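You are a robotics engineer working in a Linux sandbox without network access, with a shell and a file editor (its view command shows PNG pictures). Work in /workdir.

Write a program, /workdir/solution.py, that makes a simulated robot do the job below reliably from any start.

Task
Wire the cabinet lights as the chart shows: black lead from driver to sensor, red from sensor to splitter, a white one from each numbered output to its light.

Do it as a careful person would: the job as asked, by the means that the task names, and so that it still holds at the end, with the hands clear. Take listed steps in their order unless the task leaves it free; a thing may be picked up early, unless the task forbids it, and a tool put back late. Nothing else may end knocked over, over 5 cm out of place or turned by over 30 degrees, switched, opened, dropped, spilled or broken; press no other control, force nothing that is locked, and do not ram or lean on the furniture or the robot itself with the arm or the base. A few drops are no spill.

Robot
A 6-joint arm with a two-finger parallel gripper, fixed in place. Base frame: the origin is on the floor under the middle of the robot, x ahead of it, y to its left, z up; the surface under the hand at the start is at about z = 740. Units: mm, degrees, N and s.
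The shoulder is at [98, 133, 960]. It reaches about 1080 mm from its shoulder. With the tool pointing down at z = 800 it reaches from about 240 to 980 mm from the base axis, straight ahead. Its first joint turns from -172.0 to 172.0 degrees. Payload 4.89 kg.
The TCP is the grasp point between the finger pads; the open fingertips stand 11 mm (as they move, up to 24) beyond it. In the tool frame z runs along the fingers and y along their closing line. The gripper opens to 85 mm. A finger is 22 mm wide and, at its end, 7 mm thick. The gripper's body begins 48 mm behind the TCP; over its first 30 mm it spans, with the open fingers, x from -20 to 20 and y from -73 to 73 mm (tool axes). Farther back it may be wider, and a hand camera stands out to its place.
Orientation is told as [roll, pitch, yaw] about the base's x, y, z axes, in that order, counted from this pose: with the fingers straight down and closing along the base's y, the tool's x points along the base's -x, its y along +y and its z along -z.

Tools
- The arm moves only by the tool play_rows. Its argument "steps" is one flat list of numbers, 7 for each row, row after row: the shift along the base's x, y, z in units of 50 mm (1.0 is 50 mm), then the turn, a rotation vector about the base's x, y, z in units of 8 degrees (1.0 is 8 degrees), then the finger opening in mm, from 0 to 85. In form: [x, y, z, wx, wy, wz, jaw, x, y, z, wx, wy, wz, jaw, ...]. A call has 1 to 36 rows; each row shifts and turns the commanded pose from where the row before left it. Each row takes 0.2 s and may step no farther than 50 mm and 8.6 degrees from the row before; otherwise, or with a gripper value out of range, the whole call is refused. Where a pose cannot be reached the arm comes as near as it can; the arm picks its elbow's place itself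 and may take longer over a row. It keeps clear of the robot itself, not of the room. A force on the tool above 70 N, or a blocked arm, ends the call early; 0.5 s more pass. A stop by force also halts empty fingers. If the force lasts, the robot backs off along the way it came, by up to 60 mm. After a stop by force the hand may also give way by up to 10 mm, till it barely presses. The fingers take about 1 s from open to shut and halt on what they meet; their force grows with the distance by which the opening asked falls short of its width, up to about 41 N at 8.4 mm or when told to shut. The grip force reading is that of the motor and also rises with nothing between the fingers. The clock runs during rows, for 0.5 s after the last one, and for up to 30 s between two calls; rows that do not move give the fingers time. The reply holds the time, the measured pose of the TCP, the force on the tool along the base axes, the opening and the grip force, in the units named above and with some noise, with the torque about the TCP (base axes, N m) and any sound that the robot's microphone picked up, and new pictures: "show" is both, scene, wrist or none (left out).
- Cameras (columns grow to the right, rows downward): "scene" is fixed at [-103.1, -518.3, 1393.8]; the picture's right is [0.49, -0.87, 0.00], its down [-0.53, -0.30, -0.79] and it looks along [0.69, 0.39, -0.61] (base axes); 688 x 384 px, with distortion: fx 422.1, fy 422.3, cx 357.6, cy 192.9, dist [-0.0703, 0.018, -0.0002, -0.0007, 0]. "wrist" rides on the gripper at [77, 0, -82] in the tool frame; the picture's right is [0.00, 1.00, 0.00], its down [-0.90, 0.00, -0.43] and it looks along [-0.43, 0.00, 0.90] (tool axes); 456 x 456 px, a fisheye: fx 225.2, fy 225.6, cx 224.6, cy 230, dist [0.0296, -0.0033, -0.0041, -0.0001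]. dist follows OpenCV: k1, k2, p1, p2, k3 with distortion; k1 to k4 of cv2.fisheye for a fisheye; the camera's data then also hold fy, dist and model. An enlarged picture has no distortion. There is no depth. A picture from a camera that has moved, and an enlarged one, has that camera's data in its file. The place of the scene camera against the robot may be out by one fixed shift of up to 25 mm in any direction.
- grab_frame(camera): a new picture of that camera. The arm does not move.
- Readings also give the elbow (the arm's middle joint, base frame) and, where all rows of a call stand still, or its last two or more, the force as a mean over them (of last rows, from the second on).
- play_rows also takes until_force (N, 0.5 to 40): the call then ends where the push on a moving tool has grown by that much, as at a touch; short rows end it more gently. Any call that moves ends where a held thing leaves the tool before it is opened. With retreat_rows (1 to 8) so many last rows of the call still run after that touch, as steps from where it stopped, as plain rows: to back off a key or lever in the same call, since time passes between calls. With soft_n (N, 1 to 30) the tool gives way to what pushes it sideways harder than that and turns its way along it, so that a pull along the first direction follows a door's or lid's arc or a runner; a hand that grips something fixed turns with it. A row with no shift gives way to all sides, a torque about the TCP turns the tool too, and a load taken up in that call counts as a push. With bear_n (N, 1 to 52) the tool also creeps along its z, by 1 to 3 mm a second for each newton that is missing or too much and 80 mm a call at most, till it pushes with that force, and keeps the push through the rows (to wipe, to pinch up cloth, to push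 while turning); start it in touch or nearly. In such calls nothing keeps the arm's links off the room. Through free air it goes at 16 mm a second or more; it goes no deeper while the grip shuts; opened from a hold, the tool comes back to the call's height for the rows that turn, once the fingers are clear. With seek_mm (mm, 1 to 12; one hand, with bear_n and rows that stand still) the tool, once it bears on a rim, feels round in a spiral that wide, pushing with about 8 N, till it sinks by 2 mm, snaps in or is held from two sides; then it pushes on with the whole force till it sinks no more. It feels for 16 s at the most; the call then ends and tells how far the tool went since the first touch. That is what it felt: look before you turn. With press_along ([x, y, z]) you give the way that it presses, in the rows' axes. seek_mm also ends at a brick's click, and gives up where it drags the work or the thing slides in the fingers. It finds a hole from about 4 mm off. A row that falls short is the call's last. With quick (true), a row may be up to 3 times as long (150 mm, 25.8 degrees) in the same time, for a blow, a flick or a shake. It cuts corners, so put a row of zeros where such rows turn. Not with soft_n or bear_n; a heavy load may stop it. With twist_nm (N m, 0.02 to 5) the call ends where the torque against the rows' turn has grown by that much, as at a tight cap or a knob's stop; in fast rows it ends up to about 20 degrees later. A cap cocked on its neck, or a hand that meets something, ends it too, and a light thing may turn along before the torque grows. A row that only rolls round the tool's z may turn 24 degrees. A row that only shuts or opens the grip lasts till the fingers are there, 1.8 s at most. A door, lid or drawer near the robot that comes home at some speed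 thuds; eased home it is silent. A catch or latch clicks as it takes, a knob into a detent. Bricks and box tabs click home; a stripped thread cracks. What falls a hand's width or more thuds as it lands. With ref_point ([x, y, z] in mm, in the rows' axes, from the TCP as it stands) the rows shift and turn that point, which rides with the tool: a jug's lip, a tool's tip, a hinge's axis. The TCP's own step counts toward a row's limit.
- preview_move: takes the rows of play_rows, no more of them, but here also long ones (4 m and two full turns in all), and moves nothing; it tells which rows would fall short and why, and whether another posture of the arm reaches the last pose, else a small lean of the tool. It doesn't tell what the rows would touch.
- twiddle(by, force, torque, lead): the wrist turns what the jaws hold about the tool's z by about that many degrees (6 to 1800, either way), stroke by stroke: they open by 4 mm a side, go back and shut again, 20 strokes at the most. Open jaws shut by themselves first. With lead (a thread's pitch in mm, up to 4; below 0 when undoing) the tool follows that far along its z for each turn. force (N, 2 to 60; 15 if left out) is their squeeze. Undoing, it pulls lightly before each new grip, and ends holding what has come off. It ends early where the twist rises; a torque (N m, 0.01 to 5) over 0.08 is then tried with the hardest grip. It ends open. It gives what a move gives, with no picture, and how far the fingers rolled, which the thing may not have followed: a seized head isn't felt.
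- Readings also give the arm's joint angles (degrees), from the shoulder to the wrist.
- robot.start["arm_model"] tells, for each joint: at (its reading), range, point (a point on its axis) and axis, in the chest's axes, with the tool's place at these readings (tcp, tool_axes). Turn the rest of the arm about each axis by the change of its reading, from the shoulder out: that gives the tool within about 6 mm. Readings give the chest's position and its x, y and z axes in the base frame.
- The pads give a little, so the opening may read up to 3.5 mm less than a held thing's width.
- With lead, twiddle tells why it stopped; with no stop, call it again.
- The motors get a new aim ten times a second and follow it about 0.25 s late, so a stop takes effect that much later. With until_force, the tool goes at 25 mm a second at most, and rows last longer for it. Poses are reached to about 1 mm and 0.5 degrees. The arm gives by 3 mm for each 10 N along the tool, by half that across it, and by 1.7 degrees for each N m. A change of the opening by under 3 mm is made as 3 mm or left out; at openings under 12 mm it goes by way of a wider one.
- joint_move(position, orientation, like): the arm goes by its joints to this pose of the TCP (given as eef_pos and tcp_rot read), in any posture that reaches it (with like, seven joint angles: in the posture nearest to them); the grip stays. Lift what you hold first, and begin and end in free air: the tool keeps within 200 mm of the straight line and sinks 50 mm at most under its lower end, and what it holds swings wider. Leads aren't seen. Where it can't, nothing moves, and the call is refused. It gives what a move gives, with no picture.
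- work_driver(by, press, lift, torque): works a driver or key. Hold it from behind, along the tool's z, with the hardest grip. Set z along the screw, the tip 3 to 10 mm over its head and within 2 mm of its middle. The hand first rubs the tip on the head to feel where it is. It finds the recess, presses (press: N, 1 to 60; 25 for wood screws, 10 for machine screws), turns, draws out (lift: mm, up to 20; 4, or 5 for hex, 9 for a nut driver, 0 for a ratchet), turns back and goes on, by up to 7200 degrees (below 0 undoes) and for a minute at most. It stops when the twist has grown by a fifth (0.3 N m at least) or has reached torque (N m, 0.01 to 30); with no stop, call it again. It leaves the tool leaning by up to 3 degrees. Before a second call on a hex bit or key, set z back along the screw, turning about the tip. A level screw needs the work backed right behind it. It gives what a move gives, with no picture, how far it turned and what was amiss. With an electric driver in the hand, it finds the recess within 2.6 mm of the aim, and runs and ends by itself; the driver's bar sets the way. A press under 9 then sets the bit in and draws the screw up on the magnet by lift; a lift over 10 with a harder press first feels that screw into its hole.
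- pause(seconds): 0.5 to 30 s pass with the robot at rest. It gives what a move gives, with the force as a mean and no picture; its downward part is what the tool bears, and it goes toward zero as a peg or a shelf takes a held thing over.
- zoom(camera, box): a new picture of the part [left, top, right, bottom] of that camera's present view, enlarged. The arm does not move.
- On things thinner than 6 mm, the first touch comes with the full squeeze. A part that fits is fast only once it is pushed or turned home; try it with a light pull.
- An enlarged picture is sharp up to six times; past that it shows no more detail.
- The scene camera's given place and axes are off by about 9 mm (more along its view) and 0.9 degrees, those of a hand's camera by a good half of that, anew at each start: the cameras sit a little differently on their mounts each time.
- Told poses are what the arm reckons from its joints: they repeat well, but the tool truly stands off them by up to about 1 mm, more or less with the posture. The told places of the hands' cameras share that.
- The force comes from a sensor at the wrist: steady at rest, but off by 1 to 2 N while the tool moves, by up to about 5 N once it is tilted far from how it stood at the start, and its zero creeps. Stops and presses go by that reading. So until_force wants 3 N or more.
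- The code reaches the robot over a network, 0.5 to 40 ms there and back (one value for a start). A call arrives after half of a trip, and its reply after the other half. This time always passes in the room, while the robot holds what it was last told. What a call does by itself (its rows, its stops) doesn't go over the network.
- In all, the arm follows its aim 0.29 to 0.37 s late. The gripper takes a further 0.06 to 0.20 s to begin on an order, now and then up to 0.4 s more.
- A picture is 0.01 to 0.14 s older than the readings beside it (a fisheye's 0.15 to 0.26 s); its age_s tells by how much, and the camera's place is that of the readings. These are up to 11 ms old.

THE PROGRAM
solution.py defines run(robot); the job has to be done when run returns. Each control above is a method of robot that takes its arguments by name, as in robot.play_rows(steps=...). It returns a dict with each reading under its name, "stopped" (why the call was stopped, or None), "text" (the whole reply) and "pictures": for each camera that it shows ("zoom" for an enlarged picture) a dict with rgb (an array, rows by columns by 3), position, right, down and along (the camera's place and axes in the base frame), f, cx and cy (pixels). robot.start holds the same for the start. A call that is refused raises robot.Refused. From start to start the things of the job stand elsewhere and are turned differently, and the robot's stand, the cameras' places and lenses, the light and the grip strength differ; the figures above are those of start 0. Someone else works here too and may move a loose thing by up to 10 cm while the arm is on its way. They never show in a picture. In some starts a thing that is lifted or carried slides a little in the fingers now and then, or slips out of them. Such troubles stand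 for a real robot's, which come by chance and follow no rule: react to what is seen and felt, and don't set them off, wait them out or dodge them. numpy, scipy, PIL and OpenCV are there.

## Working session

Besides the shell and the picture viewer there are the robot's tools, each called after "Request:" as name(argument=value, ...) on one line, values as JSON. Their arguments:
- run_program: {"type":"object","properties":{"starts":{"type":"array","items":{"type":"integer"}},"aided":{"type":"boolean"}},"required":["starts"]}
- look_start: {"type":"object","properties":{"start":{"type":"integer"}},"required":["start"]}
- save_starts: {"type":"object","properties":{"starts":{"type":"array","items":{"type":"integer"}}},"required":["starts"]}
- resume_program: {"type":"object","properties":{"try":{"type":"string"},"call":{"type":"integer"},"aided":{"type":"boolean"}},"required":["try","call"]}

Start 0 reads:
clock: 0.0
eef_pos: [560.4, -5.3, 1072.3]
tcp_rot: [0.1, -0.1, -0.2]
wrist_force: [0.0, 0.0, 0.0]
moment: [0.0, 0.0, 0.0]
width: 85.1
finger_force: 0.1
joint angles: [-16.2, -0.5, 0.0, 100.9, 100.4, 89.9, -16.1]
elbow: [58.0, 7.9, 1385.0]
chest position: [-0.0, 0.0, 960.0]
chest axes: [[1.0, 0.0, 0.0], [0.0, 1.0, 0.0], [0.0, 0.0, 1.0]]
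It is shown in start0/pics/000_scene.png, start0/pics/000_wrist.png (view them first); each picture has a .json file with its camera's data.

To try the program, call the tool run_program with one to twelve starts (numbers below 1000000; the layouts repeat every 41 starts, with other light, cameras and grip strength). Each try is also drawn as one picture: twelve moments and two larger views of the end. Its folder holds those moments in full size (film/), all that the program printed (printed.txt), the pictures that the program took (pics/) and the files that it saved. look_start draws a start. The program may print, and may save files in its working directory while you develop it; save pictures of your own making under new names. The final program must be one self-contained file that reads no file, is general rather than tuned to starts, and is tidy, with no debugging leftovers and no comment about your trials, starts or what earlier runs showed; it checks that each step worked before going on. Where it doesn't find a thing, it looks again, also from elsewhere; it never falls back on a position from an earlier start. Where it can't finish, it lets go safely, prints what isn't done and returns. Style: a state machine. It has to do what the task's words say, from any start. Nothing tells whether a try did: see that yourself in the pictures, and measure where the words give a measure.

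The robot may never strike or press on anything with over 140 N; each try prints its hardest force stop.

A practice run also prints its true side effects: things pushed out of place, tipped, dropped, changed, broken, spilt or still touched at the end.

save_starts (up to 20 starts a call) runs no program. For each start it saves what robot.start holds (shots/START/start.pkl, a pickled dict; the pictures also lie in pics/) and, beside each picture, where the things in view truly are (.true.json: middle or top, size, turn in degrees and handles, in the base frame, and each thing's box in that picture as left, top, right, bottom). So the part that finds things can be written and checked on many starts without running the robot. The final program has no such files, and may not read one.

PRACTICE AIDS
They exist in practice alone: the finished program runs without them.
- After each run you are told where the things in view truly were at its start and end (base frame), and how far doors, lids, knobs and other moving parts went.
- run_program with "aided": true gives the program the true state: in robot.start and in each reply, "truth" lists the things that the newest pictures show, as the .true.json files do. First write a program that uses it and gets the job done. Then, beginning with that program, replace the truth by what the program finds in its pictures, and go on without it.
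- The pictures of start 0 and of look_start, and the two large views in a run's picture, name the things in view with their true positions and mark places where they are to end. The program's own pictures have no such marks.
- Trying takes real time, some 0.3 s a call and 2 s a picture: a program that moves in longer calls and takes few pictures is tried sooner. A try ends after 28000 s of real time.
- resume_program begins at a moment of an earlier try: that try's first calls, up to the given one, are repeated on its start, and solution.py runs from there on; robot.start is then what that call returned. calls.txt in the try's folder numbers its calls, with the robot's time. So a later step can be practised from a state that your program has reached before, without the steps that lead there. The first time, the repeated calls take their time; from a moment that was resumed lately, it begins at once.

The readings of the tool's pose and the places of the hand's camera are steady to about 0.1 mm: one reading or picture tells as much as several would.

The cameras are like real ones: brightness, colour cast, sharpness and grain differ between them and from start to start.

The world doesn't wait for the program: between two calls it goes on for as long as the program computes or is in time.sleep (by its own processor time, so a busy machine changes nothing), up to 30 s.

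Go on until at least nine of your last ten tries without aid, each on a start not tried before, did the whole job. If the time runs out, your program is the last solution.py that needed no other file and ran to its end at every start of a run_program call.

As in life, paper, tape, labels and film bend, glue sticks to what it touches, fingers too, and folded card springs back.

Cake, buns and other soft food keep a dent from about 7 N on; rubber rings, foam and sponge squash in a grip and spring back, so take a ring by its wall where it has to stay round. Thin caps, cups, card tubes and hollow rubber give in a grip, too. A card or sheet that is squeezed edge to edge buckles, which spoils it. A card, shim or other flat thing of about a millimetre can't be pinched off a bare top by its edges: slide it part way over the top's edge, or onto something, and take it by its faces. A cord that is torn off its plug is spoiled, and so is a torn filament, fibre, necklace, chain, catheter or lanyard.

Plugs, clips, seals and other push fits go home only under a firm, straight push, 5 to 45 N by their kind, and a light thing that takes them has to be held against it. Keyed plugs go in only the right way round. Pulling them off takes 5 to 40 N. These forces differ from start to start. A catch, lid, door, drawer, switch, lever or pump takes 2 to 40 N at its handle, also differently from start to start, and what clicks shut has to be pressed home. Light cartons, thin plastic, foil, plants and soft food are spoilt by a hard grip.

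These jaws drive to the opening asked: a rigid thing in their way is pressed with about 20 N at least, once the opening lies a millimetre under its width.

```bash
cd /workdir; ls -laR . | head -50; cat start0/pics/*.json; nproc; free -g; python3 -c "import cv2, scipy, numpy; print(cv2.__version__, scipy.__version__, numpy.__version__)"
```

```text
.:
total 16
drwxr-xr-x  4 agent agent 4096 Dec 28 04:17 .
drwxr-xr-x 22 root  root  4096 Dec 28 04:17 ..
drwxr-xr-x  2 agent agent 4096 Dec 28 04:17 pics
drwxr-xr-x  3 agent agent 4096 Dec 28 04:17 start0

./pics:
total 8
drwxr-xr-x 2 agent agent 4096 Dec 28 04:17 .
drwxr-xr-x 4 agent agent 4096 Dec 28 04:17 ..

./start0:
total 12
drwxr-xr-x 3 agent agent 4096 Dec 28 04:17 .
drwxr-xr-x 4 agent agent 4096 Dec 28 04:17 ..
drwxr-xr-x 2 agent agent 4096 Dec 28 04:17 pics

./start0/pics:
total 720
drwxr-xr-x 2 agent agent   4096 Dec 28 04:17 .
drwxr-xr-x 3 agent agent   4096 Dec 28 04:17 ..
-rw-r--r-- 1 agent agent    277 Jan  1  1970 000_scene.json
-rw-r--r-- 1 agent agent 404787 Jan  1  1970 000_scene.png
-rw-r--r-- 1 agent agent    270 Jan  1  1970 000_wrist.json
-rw-r--r-- 1 agent agent 312938 Jan  1  1970 000_wrist.png
{"position": [-103.1, -518.3, 1393.8], "right": [0.4902, -0.8716, 0.0], "down": [-0.5322, -0.2993, -0.7919], "along": [0.6902, 0.3882, -0.6106], "f": 422.1, "cx": 357.6, "cy": 192.9, "fy": 422.3, "dist": [-0.0703, 0.018, -0.0002, -0.0007, 0], "model": "radial", "age_s": 0.035}{"position": [483.0, -5.0, 1154.5], "right": [0.0018, 1.0, 0.0026], "down": [0.9015, -0.0027, 0.4327], "along": [0.4327, 0.0016, -0.9015], "f": 225.2, "cx": 224.6, "cy": 230.0, "fy": 225.6, "dist": [0.0296, -0.0033, -0.0041, -0.0001], "model": "fisheye", "age_s": 0.213}2
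               total        used        free      shared  buff/cache   available
Mem:               3           0           3           0           0           3
Swap:              0           0           0
4.12.0 1.16.1 2.3.5
```

View /workdir/start0/pics/000_scene.png

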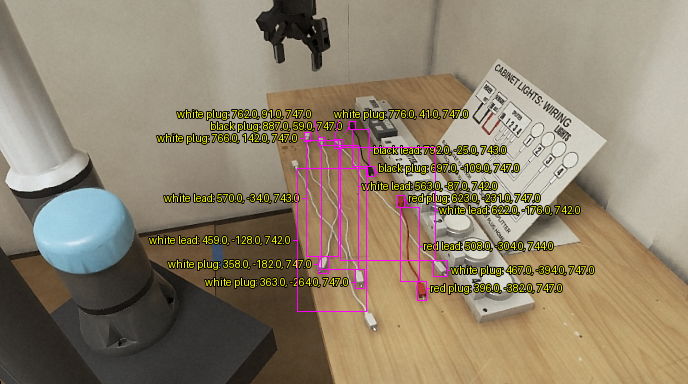

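View /workdir/start0/pics/000_wrist.png

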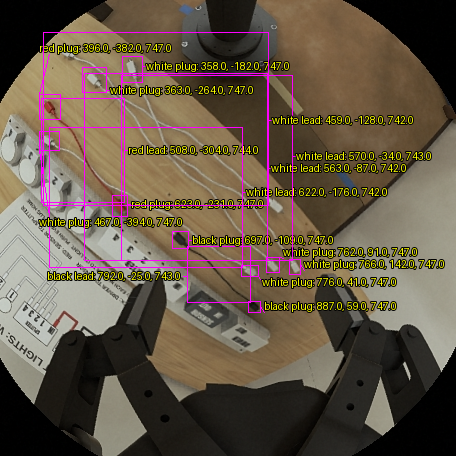

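Request:
save_starts(starts=[0,1,2,3,4,5,6,7,8,9,10,11,12,13,14,15,16,17,18,19])

```text
shots/0: start.pkl, pics/000_scene.true.json, pics/000_wrist.true.json
shots/1: start.pkl, pics/000_scene.true.json, pics/000_wrist.true.json
shots/2: start.pkl, pics/000_scene.true.json, pics/000_wrist.true.json
shots/3: start.pkl, pics/000_scene.true.json, pics/000_wrist.true.json
shots/4: start.pkl, pics/000_scene.true.json, pics/000_wrist.true.json
shots/5: start.pkl, pics/000_scene.true.json, pics/000_wrist.true.json
shots/6: start.pkl, pics/000_scene.true.json, pics/000_wrist.true.json
shots/7: start.pkl, pics/000_scene.true.json, pics/000_wrist.true.json
shots/8: start.pkl, pics/000_scene.true.json, pics/000_wrist.true.json
shots/9: start.pkl, pics/000_scene.true.json, pics/000_wrist.true.json
shots/10: start.pkl, pics/000_scene.true.json, pics/000_wrist.true.json
shots/11: start.pkl, pics/000_scene.true.json, pics/000_wrist.true.json
shots/12: start.pkl, pics/000_scene.true.json, pics/000_wrist.true.json
shots/13: start.pkl, pics/000_scene.true.json, pics/000_wrist.true.json
shots/14: start.pkl, pics/000_scene.true.json, pics/000_wrist.true.json
shots/15: start.pkl, pics/000_scene.true.json, pics/000_wrist.true.json
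shots/16: start.pkl, pics/000_scene.true.json, pics/000_wrist.true.json
shots/17: start.pkl, pics/000_scene.true.json, pics/000_wrist.true.json
shots/18: start.pkl, pics/000_scene.true.json, pics/000_wrist.true.json
shots/19: start.pkl, pics/000_scene.true.json, pics/000_wrist.true.json
```

```bash
cd /workdir; ls shots/0 shots/0/pics; cat shots/0/pics/000_scene.true.json; echo; python3 -c "
import pickle
s=pickle.load(open('shots/0/start.pkl','rb'))
for k,v in s.items():
    if k=='pictures':
        for c,p in v.items():
            print(c,{a:(b if a!='rgb' else b.shape) for a,b in p.items()})
    else: print(k,repr(v))
"
```

```text
shots/0:
pics
start.pkl

shots/0/pics:
000_scene.json
000_scene.png
000_scene.true.json
000_wrist.json
000_wrist.png
000_wrist.true.json
{"time_s": 0.0, "things": [{"name": "black lead", "centre": [792.0, -25.0, 743.0], "corners": [[872.0, 45.0, 747.0], [713.0, -95.0, 747.0], [713.0, -95.0, 747.0], [872.0, 45.0, 747.0]], "top_z": 747.0, "box": [352, 129, 369, 166]}, {"name": "black plug", "centre": [887.0, 59.0, 747.0], "size": [14.0, 14.0, 46.0], "yaw": -124.0, "tilt": 90, "foot_top_z": [740.0, 754.0], "box": [349, 121, 355, 129]}, {"name": "black plug", "centre": [697.0, -109.0, 747.0], "size": [14.0, 14.0, 46.0], "yaw": -125.0, "tilt": 90, "foot_top_z": [740.0, 754.0], "box": [367, 166, 374, 176]}, {"name": "red lead", "centre": [508.0, -304.0, 744.0], "corners": [[605.0, -242.0, 747.0], [412.0, -370.0, 747.0], [412.0, -370.0, 747.0], [605.0, -242.0, 747.0]], "top_z": 747.0, "box": [400, 207, 419, 281]}, {"name": "red plug", "centre": [623.0, -231.0, 747.0], "size": [14.0, 14.0, 46.0], "yaw": -123.0, "tilt": 90, "foot_top_z": [740.0, 754.0], "box": [397, 195, 404, 207]}, {"name": "red plug", "centre": [396.0, -382.0, 747.0], "size":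 [14.0, 14.0, 46.0], "yaw": 122.0, "tilt": 90, "foot_top_z": [740.0, 754.0], "box": [417, 281, 426, 300]}, {"name": "white lead", "centre": [622.0, -176.0, 742.0], "corners": [[764.0, 24.0, 747.0], [764.0, 24.0, 747.0], [479.0, -377.0, 747.0], [479.0, -377.0, 747.0]], "top_z": 747.0, "box": [340, 147, 435, 260]}, {"name": "white plug", "centre": [776.0, 41.0, 747.0], "size": [14.0, 14.0, 46.0], "yaw": -107.0, "tilt": 90, "foot_top_z": [740.0, 754.0], "box": [334, 139, 342, 148]}, {"name": "white plug", "centre": [467.0, -394.0, 747.0], "size": [14.0, 14.0, 46.0], "yaw": -110.0, "tilt": 90, "foot_top_z": [740.0, 754.0], "box": [433, 260, 447, 276]}, {"name": "white lead", "centre": [563.0, -87.0, 742.0], "corners": [[746.0, 77.0, 747.0], [379.0, -250.0, 747.0], [379.0, -250.0, 747.0], [746.0, 77.0, 747.0]], "top_z": 747.0, "box": [321, 145, 358, 269]}, {"name": "white plug", "centre": [762.0, 91.0, 747.0], "size": [14.0, 14.0, 46.0], "yaw": -119.0, "tilt": 90, "foot_top_z": [740.0, 754.0], "box": [318, 137, 324, 145]}, {"name": "white plug", "centre": [363.0, -264.0, 747.0], "size": [14.0, 14.0, 46.0], "yaw": -126.0, "tilt": 90, "foot_top_z": [740.0, 754.0], "box": [355, 269, 364, 288]}, {"name": "white lead", "centre": [570.0, -34.0, 743.0], "corners": [[748.0, 131.0, 747.0], [378.0, -176.0, 747.0], [378.0, -176.0, 747.0], [748.0, 131.0, 747.0]], "top_z": 747.0, "box": [306, 140, 338, 256]}, {"name": "white plug", "centre": [766.0, 142.0, 747.0], "size": [14.0, 14.0, 46.0], "yaw": -137.0, "tilt": 90, "foot_top_z": [740.0, 754.0], "box": [304, 132, 310, 141]}, {"name": "white plug", "centre": [358.0, -182.0, 747.0], "size": [14.0, 14.0, 46.0], "yaw": -135.0, "tilt": 90, "foot_top_z": [740.0, 754.0], "box": [318, 256, 328, 273]}, {"name": "white lead", "centre": [459.0, -128.0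, 742.0], "corners": [[610.0, 66.0, 747.0], [610.0, 66.0, 747.0], [300.0, -315.0, 747.0], [300.0, -315.0, 747.0]], "top_z": 747.0, "box": [297, 168, 366, 311]}]}
stopped None
text 'clock: 0.0\neef_pos: [560.4, -5.3, 1072.3]\ntcp_rot: [0.1, -0.1, -0.2]\nwrist_force: [0.0, 0.0, 0.0]\nmoment: [0.0, 0.0, 0.0]\nwidth: 85.1\nfinger_force: 0.1\njoint angles: [-16.2, -0.5, 0.0, 100.9, 100.4, 89.9, -16.1]\nelbow: [58.0, 7.9, 1385.0]\nchest position: [-0.0, 0.0, 960.0]\nchest axes: [[1.0, 0.0, 0.0], [0.0, 1.0, 0.0], [0.0, 0.0, 1.0]]'
clock 0.0
eef_pos [560.4, -5.3, 1072.3]
tcp_rot [0.1, -0.1, -0.2]
wrist_force [0.0, 0.0, 0.0]
moment [0.0, 0.0, 0.0]
width 85.1
finger_force 0.1
joint angles [-16.2, -0.5, 0.0, 100.9, 100.4, 89.9, -16.1]
elbow [58.0, 7.9, 1385.0]
chest position [-0.0, 0.0, 960.0]
chest axes [[1.0, 0.0, 0.0], [0.0, 1.0, 0.0], [0.0, 0.0, 1.0]]
scene {'position': array([-103.1, -518.3, 1393.8]), 'right': array([ 0.4902, -0.8716,  0.    ]), 'down': array([-0.5322, -0.2993, -0.7919]), 'along': array([ 0.6902,  0.3882, -0.6106]), 'f': 422.1, 'cx': 357.6, 'cy': 192.9, 'fy': 422.3, 'dist': array([-0.0703,  0.018 , -0.0002, -0.0007,  0.    ]), 'model': 'radial', 'age_s': 0.035, 'rgb': (384, 688, 3)}
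wrist {'position': array([ 483. ,   -5. , 1154.5]), 'right': array([0.0018, 1.    , 0.0026]), 'down': array([ 0.9015, -0.0027,  0.4327]), 'along': array([ 0.4327,  0.0016, -0.9015]), 'f': 225.2, 'cx': 224.6, 'cy': 230.0, 'fy': 225.6, 'dist': array([ 0.0296, -0.0033, -0.0041, -0.0001]), 'model': 'fisheye', 'age_s': 0.213, 'rgb': (456, 456, 3)}
arm_model {'at': [-16.21, -0.5, 0.0, 100.88, 100.43, 89.87, -16.05], 'range': [[-170.0, 170.0], [-95.0, 112.0], [0.0, 0.0], [2.0, 164.0], [-66.0, 273.0], [-170.0, 170.0], [-175.0, 175.0]], 'point': [[60.0, 0.0, 0.0], [98.5, 132.5, 0.0], [98.5, 132.5, 0.0], [58.4, 7.8, 425.0], [428.7, -99.9, 354.4], [464.1, 22.1, 354.4], [560.3, -5.6, 254.5]], 'axis': [[0.0, 0.0, 1.0], [0.2791, 0.9603, 0.0], [0.0, 0.0, 0.0], [0.2791, 0.9603, 0.0], [-0.2791, -0.9603, 0.0], [-0.9603, 0.2791, -0.0009], [0.0015, 0.002, -1.0]], 'slides': [False, False, False, False, False, False, False], 'tcp': [560.5, -5.3, 112.4], 'tool_axes': [[-1.0, 0.0027, -0.0015], [0.0027, 1.0, 0.002], [0.0015, 0.002, -1.0]]}
```

```bash
cd /workdir; mkdir -p dev; python3 -c "
import pickle, cv2, numpy as np
ims=[];ws=[]
for i in range(20):
    s=pickle.load(open(f'shots/{i}/start.pkl','rb'))
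    ims.append(s['pictures']['scene']['rgb'][:,:,::-1]); ws.append(s['pictures']['wrist']['rgb'][:,:,::-1])
    print(i,s['eef_pos'],s['tcp_rot'],s['pictures']['scene']['position'],s['chest position'],s['arm_model']['point'][1], s['joint angles'])
for k in range(0,20,6):
    g=ims[k:k+6]
    while len(g)<6: g.append(np.zeros_like(ims[0]))
    cv2.imwrite(f'dev/sc{k}.png',np.vstack([np.hstack(g[j:j+2]) for j in (0,2,4)]))
    g=ws[k:k+6]
    while len(g)<6: g.append(np.zeros_like(ws[0]))
    cv2.imwrite(f'dev/wr{k}.png',np.vstack([np.hstack(g[j:j+3]) for j in (0,3)]))
"
```

```text
0 [560.4, -5.3, 1072.3] [0.1, -0.1, -0.2] [-103.1 -518.3 1393.8] [-0.0, 0.0, 960.0] [98.5, 132.5, 0.0] [-16.2, -0.5, 0.0, 100.9, 100.4, 89.9, -16.1]
1 [175.3, 425.9, 1104.2] [0.0, 0.0, 0.0] [ 135.3  938.6 1680.3] [-0.1, -0.0, 960.0] [-56.0, 74.8, 0.0] [57.2, -9.5, 0.0, 104.4, 94.9, 90.0, 57.2]
2 [526.8, -138.3, 1020.9] [0.0, 0.0, 0.0] [ 923.4 -223.1 1662.6] [-0.2, 0.1, 959.8] [134.2, 116.4, 0.0] [-32.5, -0.6, 0.0, 108.8, 108.2, 90.0, -32.5]
3 [442.0, -182.5, 1041.8] [-0.1, 0.0, 0.1] [ 799.5  420.7 1469.6] [-0.0, -0.0, 959.9] [155.8, 99.3, 0.0] [-44.0, -10.7, 0.0, 114.6, 103.9, 90.1, -44.0]
4 [412.1, -422.0, 1064.6] [0.0, 0.0, -0.1] [ 842.9   30.9 1373.9] [-0.0, -0.1, 959.8] [184.3, 59.9, 0.0] [-64.3, 6.5, 0.0, 94.6, 101.1, 90.0, -64.2]
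5 [390.2, -260.8, 1046.8] [0.0, 0.0, 0.0] [-340.5 -304.9 1397.9] [-0.1, -0.1, 960.1] [175.6, 75.4, 0.0] [-56.9, -11.3, 0.0, 114.2, 103.0, 90.0, -56.9]
6 [348.1, 288.5, 1053.2] [0.0, 0.0, 0.0] [ 405.3  670.  1621.9] [0.1, -0.1, 960.2] [-0.1, 124.2, 0.0] [25.8, -13.5, 0.0, 115.0, 101.5, 90.0, 25.8]
7 [308.4, -485.8, 1043.0] [0.0, 0.0, 0.1] [1011.9 -287.6 1550.1] [0.1, -0.1, 960.1] [194.5, 30.8, 0.0] [-77.1, 6.7, 0.0, 97.7, 104.3, 90.0, -77.2]
8 [484.8, -245.4, 1033.8] [0.0, 0.0, 0.0] [-526.3 -223.8 1811.7] [-0.1, 0.1, 959.9] [159.0, 96.1, 0.0] [-45.9, -0.6, 0.0, 106.8, 106.1, 90.0, -45.9]
9 [4.7, -506.5, 1011.1] [0.0, -0.1, -0.1] [1026.8 -270.7 1624. ] [-0.1, 0.0, 960.1] [188.4, -50.7, 0.0] [-111.5, 3.0, 0.0, 106.6, 109.5, 89.9, -111.4]
10 [39.2, -508.6, 1079.0] [-0.1, 0.0, 0.0] [ 959.1 -256.4 1642.9] [-0.1, -0.1, 960.1] [191.5, -41.7, 0.0] [-107.6, 0.6, 0.0, 98.8, 99.5, 90.0, -107.6]
11 [254.3, -369.6, 999.6] [0.0, 0.0, 0.0] [1121.3 -124.9 1410.3] [-0.0, -0.0, 960.1] [196.3, 21.7, 0.0] [-81.0, -9.7, 0.0, 120.2, 110.5, 90.0, -81.0]
12 [596.5, 122.0, 1056.6] [-0.1, 0.1, -0.1] [ 972.4  627.8 1465.6] [0.1, 0.1, 959.8] [63.1, 138.0, 0.0] [-1.3, 6.9, 0.0, 95.3, 102.2, 90.1, -1.2]
13 [252.5, -429.9, 1092.8] [0.0, 0.0, 0.0] [1174.6 -130.5 1428.5] [-0.0, -0.1, 959.9] [196.8, 18.2, 0.0] [-82.4, -5.1, 0.0, 102.2, 97.1, 90.0, -82.4]
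14 [136.4, -429.5, 1090.6] [0.0, 0.2, 0.1] [ 677.   -18.6 1609.6] [0.1, -0.0, 960.1] [196.7, -18.5, 0.0] [-97.7, -10.0, 0.0, 106.7, 96.7, 90.2, -97.8]
15 [-166.5, -757.2, 1049.3] [0.0, 0.0, 0.1] [ 819.4 -200.2 1636.8] [-0.1, -0.1, 960.1] [183.6, -61.3, 0.0] [-116.4, 42.6, 0.0, 44.8, 87.3, 90.1, -116.5]
16 [641.3, -45.0, 1094.6] [0.0, 0.1, 0.0] [ 995.3 -182.2 1644.8] [-0.0, -0.1, 959.9] [101.9, 131.5, 0.0] [-17.7, 10.6, 0.0, 85.4, 95.9, 90.0, -17.7]
17 [365.5, -407.2, 1079.9] [0.0, 0.1, 0.0] [ 888.7  290.9 1553.1] [-0.0, 0.1, 960.1] [188.3, 51.0, 0.0] [-68.3, 0.7, 0.0, 98.6, 99.2, 90.0, -68.3]
18 [196.2, 491.0, 1076.4] [0.0, 0.0, 0.0] [ 264.6 1206.9 1512.8] [0.0, 0.0, 960.1] [-58.6, 70.6, 0.0] [59.2, 0.7, 0.0, 99.1, 99.8, 90.0, 59.2]
19 [403.1, -368.5, 1049.7] [0.0, 0.0, 0.0] [-363.4 -472.2 1369.6] [-0.2, -0.1, 960.1] [182.4, 63.8, 0.0] [-62.5, 0.6, 0.0, 103.1, 103.8, 90.0, -62.5]
```

View /workdir/dev/sc0.png

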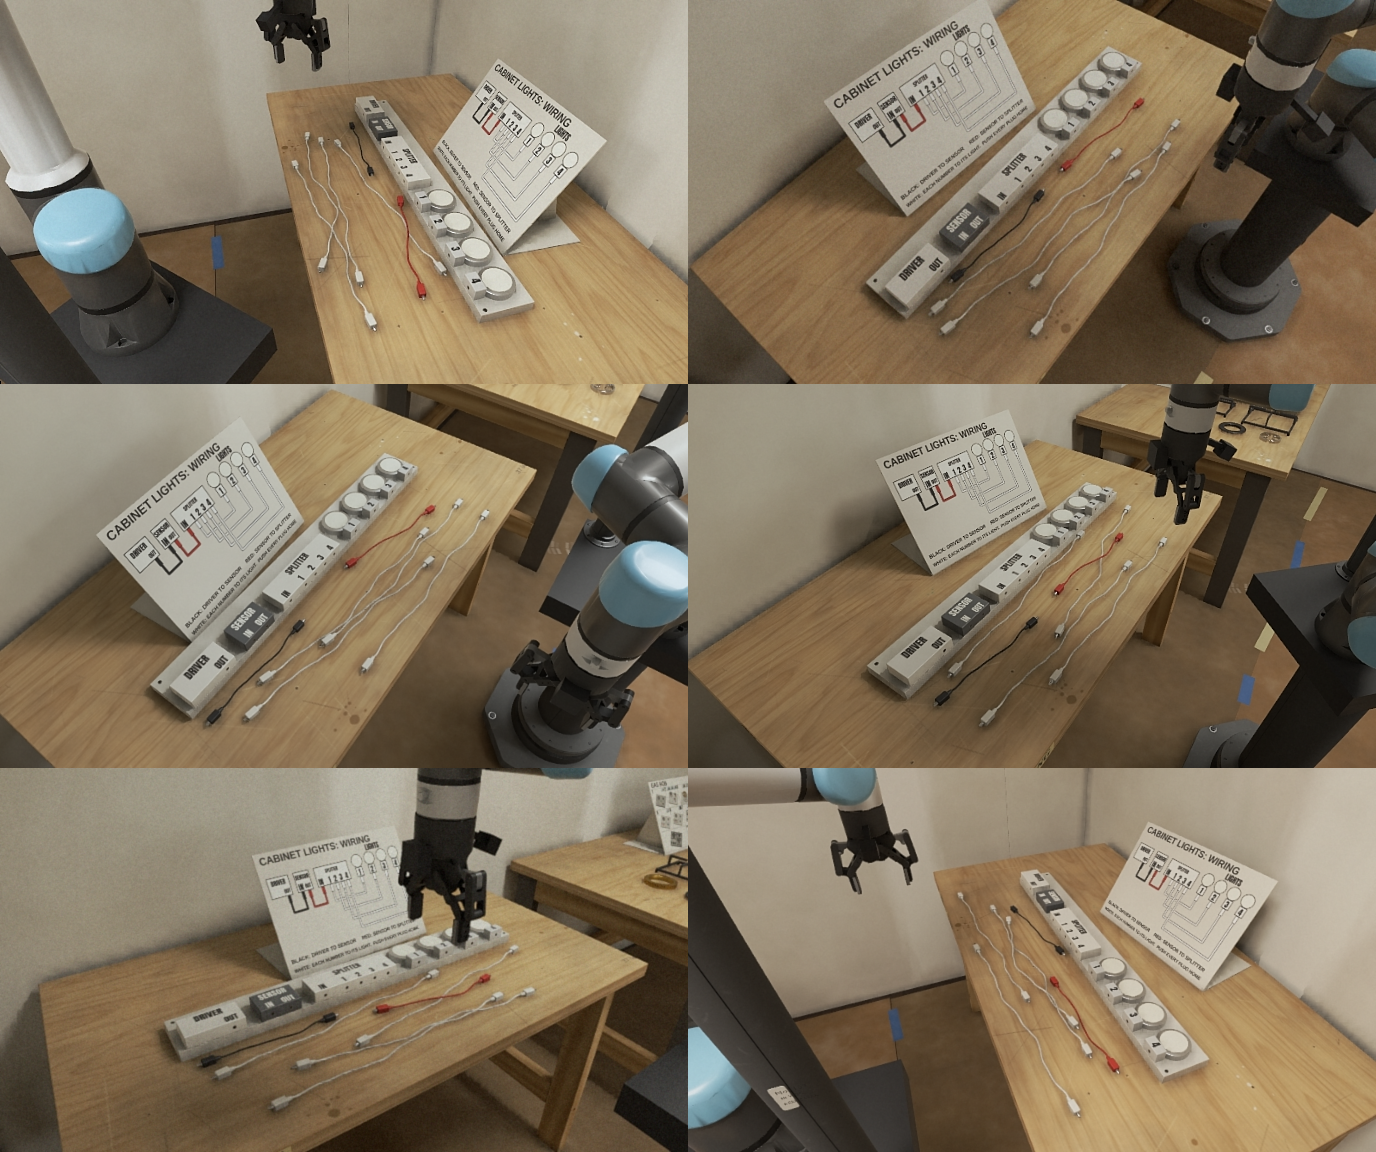

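View /workdir/dev/wr0.png

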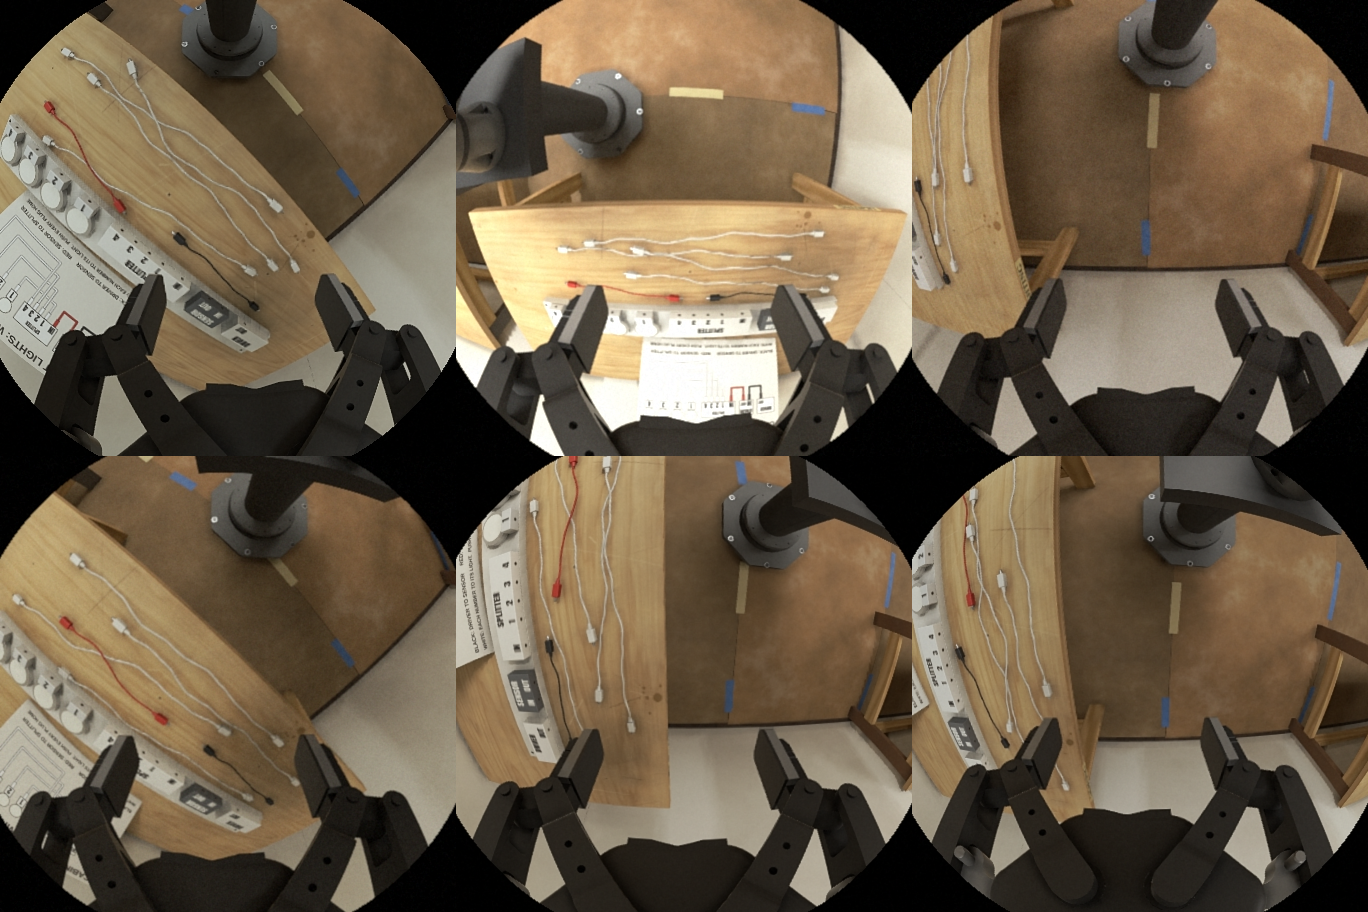

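View /workdir/dev/sc6.png

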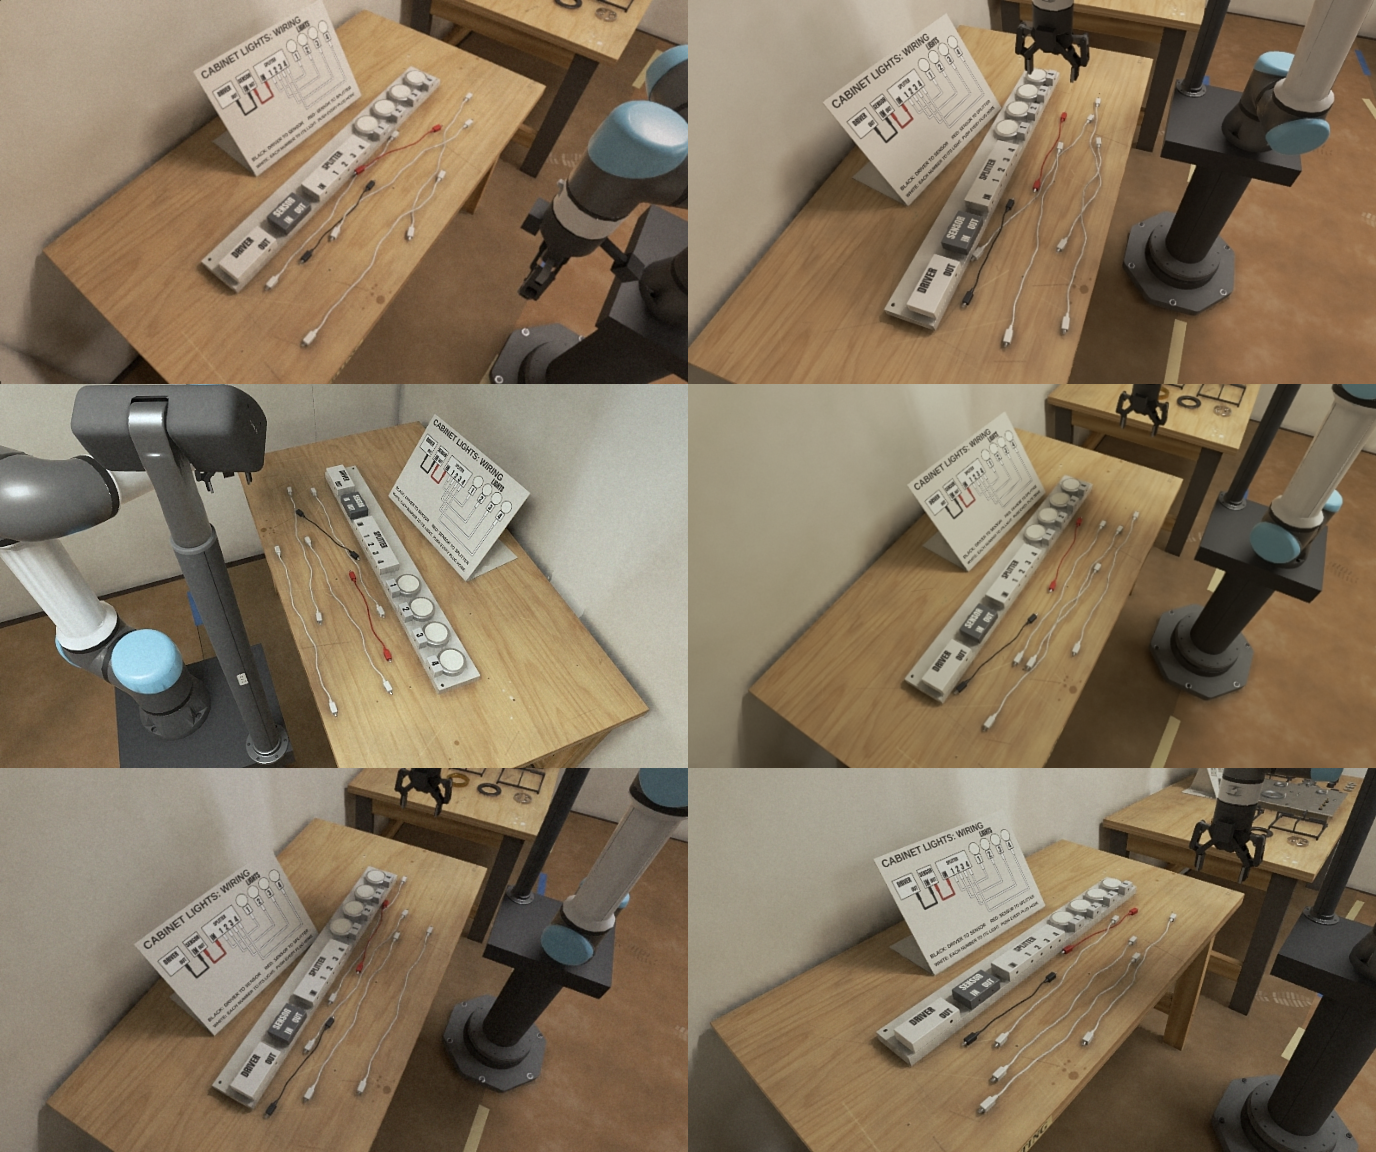

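View /workdir/dev/sc12.png

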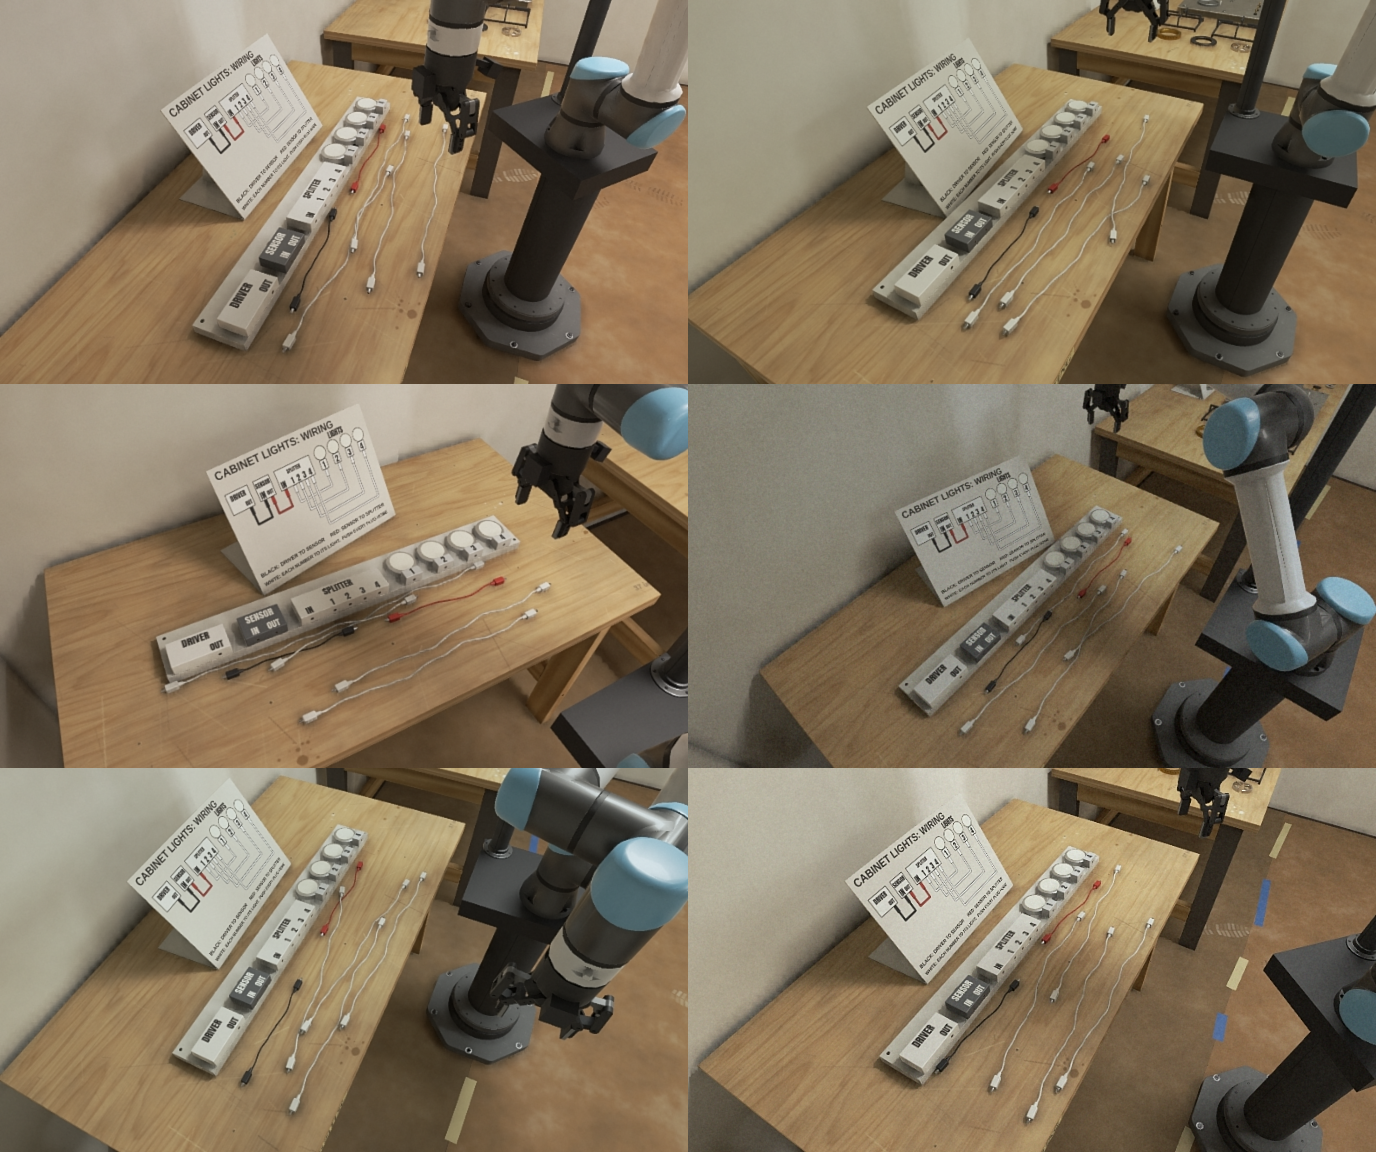

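Request:
save_starts(starts=[20,21,22,23,24,25,26,27,28,29,30,31,32,33,34,35,36,37,38,39])

```text
shots/20: start.pkl, pics/000_scene.true.json, pics/000_wrist.true.json
shots/21: start.pkl, pics/000_scene.true.json, pics/000_wrist.true.json
shots/22: start.pkl, pics/000_scene.true.json, pics/000_wrist.true.json
shots/23: start.pkl, pics/000_scene.true.json, pics/000_wrist.true.json
shots/24: start.pkl, pics/000_scene.true.json, pics/000_wrist.true.json
shots/25: start.pkl, pics/000_scene.true.json, pics/000_wrist.true.json
shots/26: start.pkl, pics/000_scene.true.json, pics/000_wrist.true.json
shots/27: start.pkl, pics/000_scene.true.json, pics/000_wrist.true.json
shots/28: start.pkl, pics/000_scene.true.json, pics/000_wrist.true.json
shots/29: start.pkl, pics/000_scene.true.json, pics/000_wrist.true.json
shots/30: start.pkl, pics/000_scene.true.json, pics/000_wrist.true.json
shots/31: start.pkl, pics/000_scene.true.json, pics/000_wrist.true.json
shots/32: start.pkl, pics/000_scene.true.json, pics/000_wrist.true.json
shots/33: start.pkl, pics/000_scene.true.json, pics/000_wrist.true.json
shots/34: start.pkl, pics/000_scene.true.json, pics/000_wrist.true.json
shots/35: start.pkl, pics/000_scene.true.json, pics/000_wrist.true.json
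shots/36: start.pkl, pics/000_scene.true.json, pics/000_wrist.true.json
shots/37: start.pkl, pics/000_scene.true.json, pics/000_wrist.true.json
shots/38: start.pkl, pics/000_scene.true.json, pics/000_wrist.true.json
shots/39: start.pkl, pics/000_scene.true.json, pics/000_wrist.true.json
```

Request:
save_starts(starts=[40,41,42,43,82])

```text
shots/40: start.pkl, pics/000_scene.true.json, pics/000_wrist.true.json
shots/41: start.pkl, pics/000_scene.true.json, pics/000_wrist.true.json
shots/42: start.pkl, pics/000_scene.true.json, pics/000_wrist.true.json
shots/43: start.pkl, pics/000_scene.true.json, pics/000_wrist.true.json
shots/82: start.pkl, pics/000_scene.true.json, pics/000_wrist.true.json
```

```bash
cd /workdir; python3 -c "
import json, numpy as np, pickle
names=set()
for i in list(range(44))+[82]:
    s=pickle.load(open(f'shots/{i}/start.pkl','rb'))
    T={}
    for c in ('scene','wrist'):
        t=json.load(open(f'shots/{i}/pics/000_{c}.true.json'))
        for th in t['things']:
            names.add(th['name']); T[(th['name'],tuple(th['centre']))]=th
    P=[(k[0][0],k[1]) for k in T if 'plug' in k[0]]
    c=np.array([p[1] for p in P])
    r=np.hypot(c[:,0],c[:,1]); a=np.degrees(np.arctan2(c[:,1],c[:,0]))
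    print(i,len(P),'r',r.min().round(),r.max().round(),'ang',a.min().round(),a.max().round(),'z',c[:,2].min(),c[:,2].max(), s['eef_pos'], s['pictures']['scene']['position'], round(s['pictures']['scene']['f']), round(s['pictures']['wrist']['f']))
print(names)
"
```

```text
0 10 r 402.0 889.0 ang -44.0 11.0 z 747.0 747.0 [560.4, -5.3, 1072.3] [-103.1 -518.3 1393.8] 422 225
1 10 r 378.0 964.0 ang 16.0 62.0 z 747.0 747.0 [175.3, 425.9, 1104.2] [ 135.3  938.6 1680.3] 485 225
2 10 r 523.0 993.0 ang -94.0 -40.0 z 747.0 747.0 [526.8, -138.3, 1020.9] [ 923.4 -223.1 1662.6] 495 225
3 10 r 553.0 895.0 ang -61.0 0.0 z 747.0 747.0 [442.0, -182.5, 1041.8] [ 799.5  420.7 1469.6] 435 225
4 10 r 560.0 979.0 ang -99.0 -40.0 z 747.0 747.0 [412.1, -422.0, 1064.6] [ 842.9   30.9 1373.9] 495 225
5 10 r 579.0 936.0 ang -87.0 -29.0 z 747.0 747.0 [390.2, -260.8, 1046.8] [-340.5 -304.9 1397.9] 387 225
6 10 r 635.0 910.0 ang -19.0 39.0 z 747.0 751.0 [348.1, 288.5, 1053.2] [ 405.3  670.  1621.9] 422 225
7 10 r 424.0 886.0 ang -79.0 -26.0 z 747.0 747.0 [308.4, -485.8, 1043.0] [1011.9 -287.6 1550.1] 415 225
8 10 r 438.0 884.0 ang -93.0 -30.0 z 747.0 747.0 [484.8, -245.4, 1033.8] [-526.3 -223.8 1811.7] 495 225
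9 10 r 491.0 1028.0 ang -72.0 -30.0 z 747.0 747.0 [4.7, -506.5, 1011.1] [1026.8 -270.7 1624. ] 376 225
10 10 r 501.0 976.0 ang -94.0 -33.0 z 747.0 749.0 [39.2, -508.6, 1079.0] [ 959.1 -256.4 1642.9] 374 225
11 10 r 598.0 994.0 ang -78.0 -30.0 z 747.0 747.0 [254.3, -369.6, 999.6] [1121.3 -124.9 1410.3] 431 225
12 10 r 493.0 943.0 ang -44.0 12.0 z 747.0 749.0 [596.5, 122.0, 1056.6] [ 972.4  627.8 1465.6] 438 225
13 10 r 448.0 970.0 ang -72.0 -27.0 z 747.0 747.0 [252.5, -429.9, 1092.8] [1174.6 -130.5 1428.5] 444 225
14 10 r 444.0 994.0 ang -86.0 -38.0 z 747.0 747.0 [136.4, -429.5, 1090.6] [ 677.   -18.6 1609.6] 495 225
15 10 r 501.0 879.0 ang -99.0 -35.0 z 747.0 747.0 [-166.5, -757.2, 1049.3] [ 819.4 -200.2 1636.8] 378 225
16 10 r 408.0 957.0 ang -79.0 -25.0 z 747.0 747.0 [641.3, -45.0, 1094.6] [ 995.3 -182.2 1644.8] 410 225
17 10 r 665.0 1000.0 ang -61.0 -1.0 z 747.0 747.0 [365.5, -407.2, 1079.9] [ 888.7  290.9 1553.1] 420 225
18 10 r 407.0 970.0 ang 22.0 71.0 z 747.0 747.0 [196.2, 491.0, 1076.4] [ 264.6 1206.9 1512.8] 442 225
19 10 r 551.0 1023.0 ang -84.0 -34.0 z 747.0 747.0 [403.1, -368.5, 1049.7] [-363.4 -472.2 1369.6] 402 225
20 10 r 394.0 988.0 ang 33.0 87.0 z 747.0 747.0 [-4.6, 474.0, 1005.2] [1077.1  127.7 1545.2] 364 225
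21 10 r 491.0 902.0 ang -92.0 -30.0 z 747.0 747.0 [81.7, -467.6, 1038.7] [ 940.1   17.5 1964.3] 495 225
22 10 r 520.0 931.0 ang -86.0 -35.0 z 747.0 747.0 [278.7, -399.4, 997.8] [1089.6 -176.2 1370.6] 450 225
23 10 r 379.0 984.0 ang -74.0 -27.0 z 747.0 747.0 [602.0, -189.3, 1038.7] [1049.9 -215.7 1603.2] 435 225
24 10 r 576.0 1015.0 ang -86.0 -38.0 z 747.0 749.0 [26.4, -499.3, 1071.6] [1082.4  110.5 1783. ] 495 225
25 10 r 530.0 961.0 ang -90.0 -38.0 z 747.0 747.0 [285.1, -447.4, 1003.0] [1011.2 -213.4 1447.3] 466 225
26 10 r 423.0 901.0 ang -91.0 -29.0 z 747.0 747.0 [141.1, -574.7, 999.5] [1079.7  -15.4 1386.7] 492 225
27 10 r 442.0 1016.0 ang -91.0 -29.0 z 747.0 747.0 [345.7, -505.9, 1024.4] [8.7900e+02 1.4000e+00 1.5696e+03] 478 225
28 10 r 544.0 920.0 ang -84.0 -30.0 z 747.0 747.0 [0.6, -487.6, 1082.7] [ 953.2 -102.6 1558. ] 420 225
29 10 r 437.0 870.0 ang -102.0 -32.0 z 747.0 749.0 [369.4, -273.1, 1029.6] [-222.2 -309.7 1668.6] 403 225
30 10 r 606.0 984.0 ang -4.0 50.0 z 747.0 751.0 [446.1, 186.0, 1082.0] [ 344.2  926.8 1575.1] 469 225
31 10 r 572.0 1040.0 ang -79.0 -35.0 z 747.0 747.0 [340.8, -535.2, 1041.1] [1079.3 -355.4 1579.6] 434 225
32 9 r 489.0 838.0 ang -81.0 -30.0 z 747.0 747.0 [480.9, -297.5, 1046.9] [ 927.9 -218.6 1652.6] 450 225
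33 10 r 513.0 939.0 ang -6.0 56.0 z 747.0 747.0 [474.2, 324.3, 1070.5] [ -17.9  933.4 1446. ] 495 225
34 10 r 430.0 966.0 ang -85.0 -25.0 z 747.0 747.0 [581.3, -261.1, 1013.8] [1081.9 -295.5 1568.6] 371 225
35 10 r 322.0 838.0 ang -94.0 -31.0 z 747.0 747.0 [-141.8, -762.7, 1070.5] [1013.1  -92.7 1440.4] 398 225
36 10 r 413.0 915.0 ang -88.0 -27.0 z 747.0 749.0 [279.8, -540.2, 1031.0] [-503.3 -321.5 1064.4] 495 225
37 10 r 405.0 905.0 ang -89.0 -27.0 z 747.0 747.0 [45.4, -596.2, 1068.8] [1019.2   33.8 1936.6] 495 225
38 10 r 517.0 898.0 ang -82.0 -28.0 z 747.0 747.0 [222.3, -544.7, 1091.5] [-472.7 -558.1 1456. ] 435 225
39 10 r 446.0 1017.0 ang -77.0 -27.0 z 747.0 752.0 [235.5, -557.4, 1078.5] [1128.  -225.2 1511. ] 374 225
40 10 r 378.0 868.0 ang -85.0 -27.0 z 747.0 747.0 [483.5, -24.4, 1004.2] [-508.4  122.6 1633.4] 495 225
41 10 r 402.0 889.0 ang -44.0 11.0 z 747.0 747.0 [425.7, -160.4, 1058.2] [ 716.   670.  1455.2] 495 225
42 10 r 378.0 964.0 ang 16.0 62.0 z 747.0 747.0 [205.7, 541.4, 1096.0] [ 132.9 1103.7 1541. ] 451 225
43 10 r 523.0 993.0 ang -94.0 -40.0 z 747.0 747.0 [248.4, -474.2, 1013.9] [-465.  -382.4 1366.1] 419 225
82 10 r 402.0 889.0 ang -44.0 11.0 z 747.0 747.0 [559.2, -24.8, 1066.2] [-438.1 -410.6 1634.7] 495 225
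{'black lead', 'black plug', 'red lead', 'white plug', 'white lead', 'red plug'}
```

Request:
look_start(start=14)

```text
clock: 0.0
eef_pos: [136.4, -429.5, 1090.6]
tcp_rot: [0.0, 0.2, 0.1]
wrist_force: [0.0, 0.0, 0.0]
moment: [0.0, 0.0, 0.0]
width: 85.1
finger_force: 0.1
joint angles: [-97.7, -10.0, 0.0, 106.7, 96.7, 90.2, -97.8]
elbow: [77.0, 72.1, 1378.9]
chest position: [0.1, -0.0, 960.1]
chest axes: [[1.0, 0.0, 0.0], [0.0, 1.0, 0.0], [0.0, 0.0, 1.0]]
pictures: runs/004_start14/pics/000_scene.png, runs/004_start14/pics/000_wrist.png
```

```bash
cd /workdir; cat > dev/geo.py <<'EOF'
import numpy as np, cv2, pickle, json
def cam_R(c): return np.array([c['right'],c['down'],c['along']],float)
def project(c,P):
    P=np.asarray(P,float); q=(P-np.asarray(c['position']))@cam_R(c).T
    x,y,z=q[...,0],q[...,1],q[...,2]
    m=c.get('model'); d=c.get('dist'); fy=c.get('fy',c['f'])
    if m=='fisheye':
        r=np.hypot(x,y); t=np.arctan2(r,z); t2=t*t
        td=t*(1+t2*(d[0]+t2*(d[1]+t2*(d[2]+t2*d[3])))); s=td/np.maximum(r,1e-9)
        u,v=x*s,y*s
    else:
        u,v=x/z,y/z
        if d is not None and m=='radial':
            r2=u*u+v*v; k=1+r2*(d[0]+r2*(d[1]+r2*d[4]))
            u,v=u*k+2*d[2]*u*v+d[3]*(r2+2*u*u), v*k+d[2]*(r2+2*v*v)+2*d[3]*u*v
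    return np.stack([c['cx']+c['f']*u,c['cy']+fy*v],-1)
def ray(c,uv):
    uv=np.asarray(uv,float); m=c.get('model'); d=c.get('dist'); fy=c.get('fy',c['f'])
    u=(uv[...,0]-c['cx'])/c['f']; v=(uv[...,1]-c['cy'])/fy
    if m=='fisheye':
        td=np.hypot(u,v); t=td.copy()
        for _ in range(10):
            t2=t*t; t=td/(1+t2*(d[0]+t2*(d[1]+t2*(d[2]+t2*d[3]))))
        s=np.sin(t)/np.maximum(td,1e-9); q=np.stack([u*s,v*s,np.cos(t)],-1)
    else:
        x,y=u.copy(),v.copy()
        if d is not None and m=='radial':
            for _ in range(10):
                r2=x*x+y*y; k=1+r2*(d[0]+r2*(d[1]+r2*d[4]))
                x,y=(u-2*d[2]*x*y-d[3]*(r2+2*x*x))/k,(v-d[2]*(r2+2*y*y)-2*d[3]*x*y)/k
        q=np.stack([x,y,np.ones_like(x)],-1); q/=np.linalg.norm(q,axis=-1,keepdims=True)
    return q@cam_R(c)
def onz(c,uv,z):
    r=ray(c,uv); p=np.asarray(c['position']); return p+r*((z-p[2])/r[...,2])[...,None]
def ortho(c,org,ex,ey,w,h,s,z):
    g=np.stack(np.meshgrid(np.arange(w),np.arange(h)),-1)*s
    P=np.zeros((h,w,3)); P[...,:2]=np.asarray(org)+g[...,:1]*np.asarray(ex)+g[...,1:]*np.asarray(ey); P[...,2]=z
    uv=project(c,P).astype(np.float32)
    return cv2.remap(c['rgb'],uv[...,0],uv[...,1],cv2.INTER_CUBIC)
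def start(i): return pickle.load(open(f'/workdir/shots/{i}/start.pkl','rb'))
def truth(i):
    T={}
    for c in ('scene','wrist'):
        for th in json.load(open(f'/workdir/shots/{i}/pics/000_{c}.true.json'))['things']: T[(th['name'],tuple(th['centre']))]=th
    return list(T.values())
EOF
cd dev; python3 -c "
from geo import *
s=start(0); c=s['pictures']['scene']
print(onz(c,[[480,321],[534,305],[356,105]],740))
ims=[]
for i in range(41):
    s=start(i); c=s['pictures']['scene']; T=truth(i)
    b=[t for t in T if t['name']=='black lead'][0]; r=[t for t in T if t['name']=='red lead'][0]
    ws=[np.array(t['corners']) for t in T if t['name']=='white lead']
    d0=np.array(r['centre'][:2])-b['centre'][:2]
    ds=[]
    for w in ws:
        d=w[0,:2]-w[2,:2]; d/=np.linalg.norm(d); ds.append(d*np.sign(d@d0))
    ex=np.mean(ds,0); ex/=np.linalg.norm(ex); ey=np.array([ex[1],-ex[0]])
    mid=(np.array(r['centre'][:2])+b['centre'][:2])/2
    im=ortho(c,mid-500*ex-250*ey,ex,ey,670,330,1.5,770)
    cv2.putText(im,str(i),(5,25),0,0.8,(0,255,0),2)
    ims.append(im[:,:,::-1])
while len(ims)<48: ims.append(ims[0]*0)
for k in range(0,48,8):
    cv2.imwrite(f'or{k}.png',np.vstack([np.hstack(ims[j:j+2]) for j in range(k,k+8,2)]))
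"
```

```text
[[ 410.42283981 -487.56674676  740.        ]
 [ 495.51412551 -568.67373209  740.        ]
 [1070.69613102  148.23893458  740.        ]]
```

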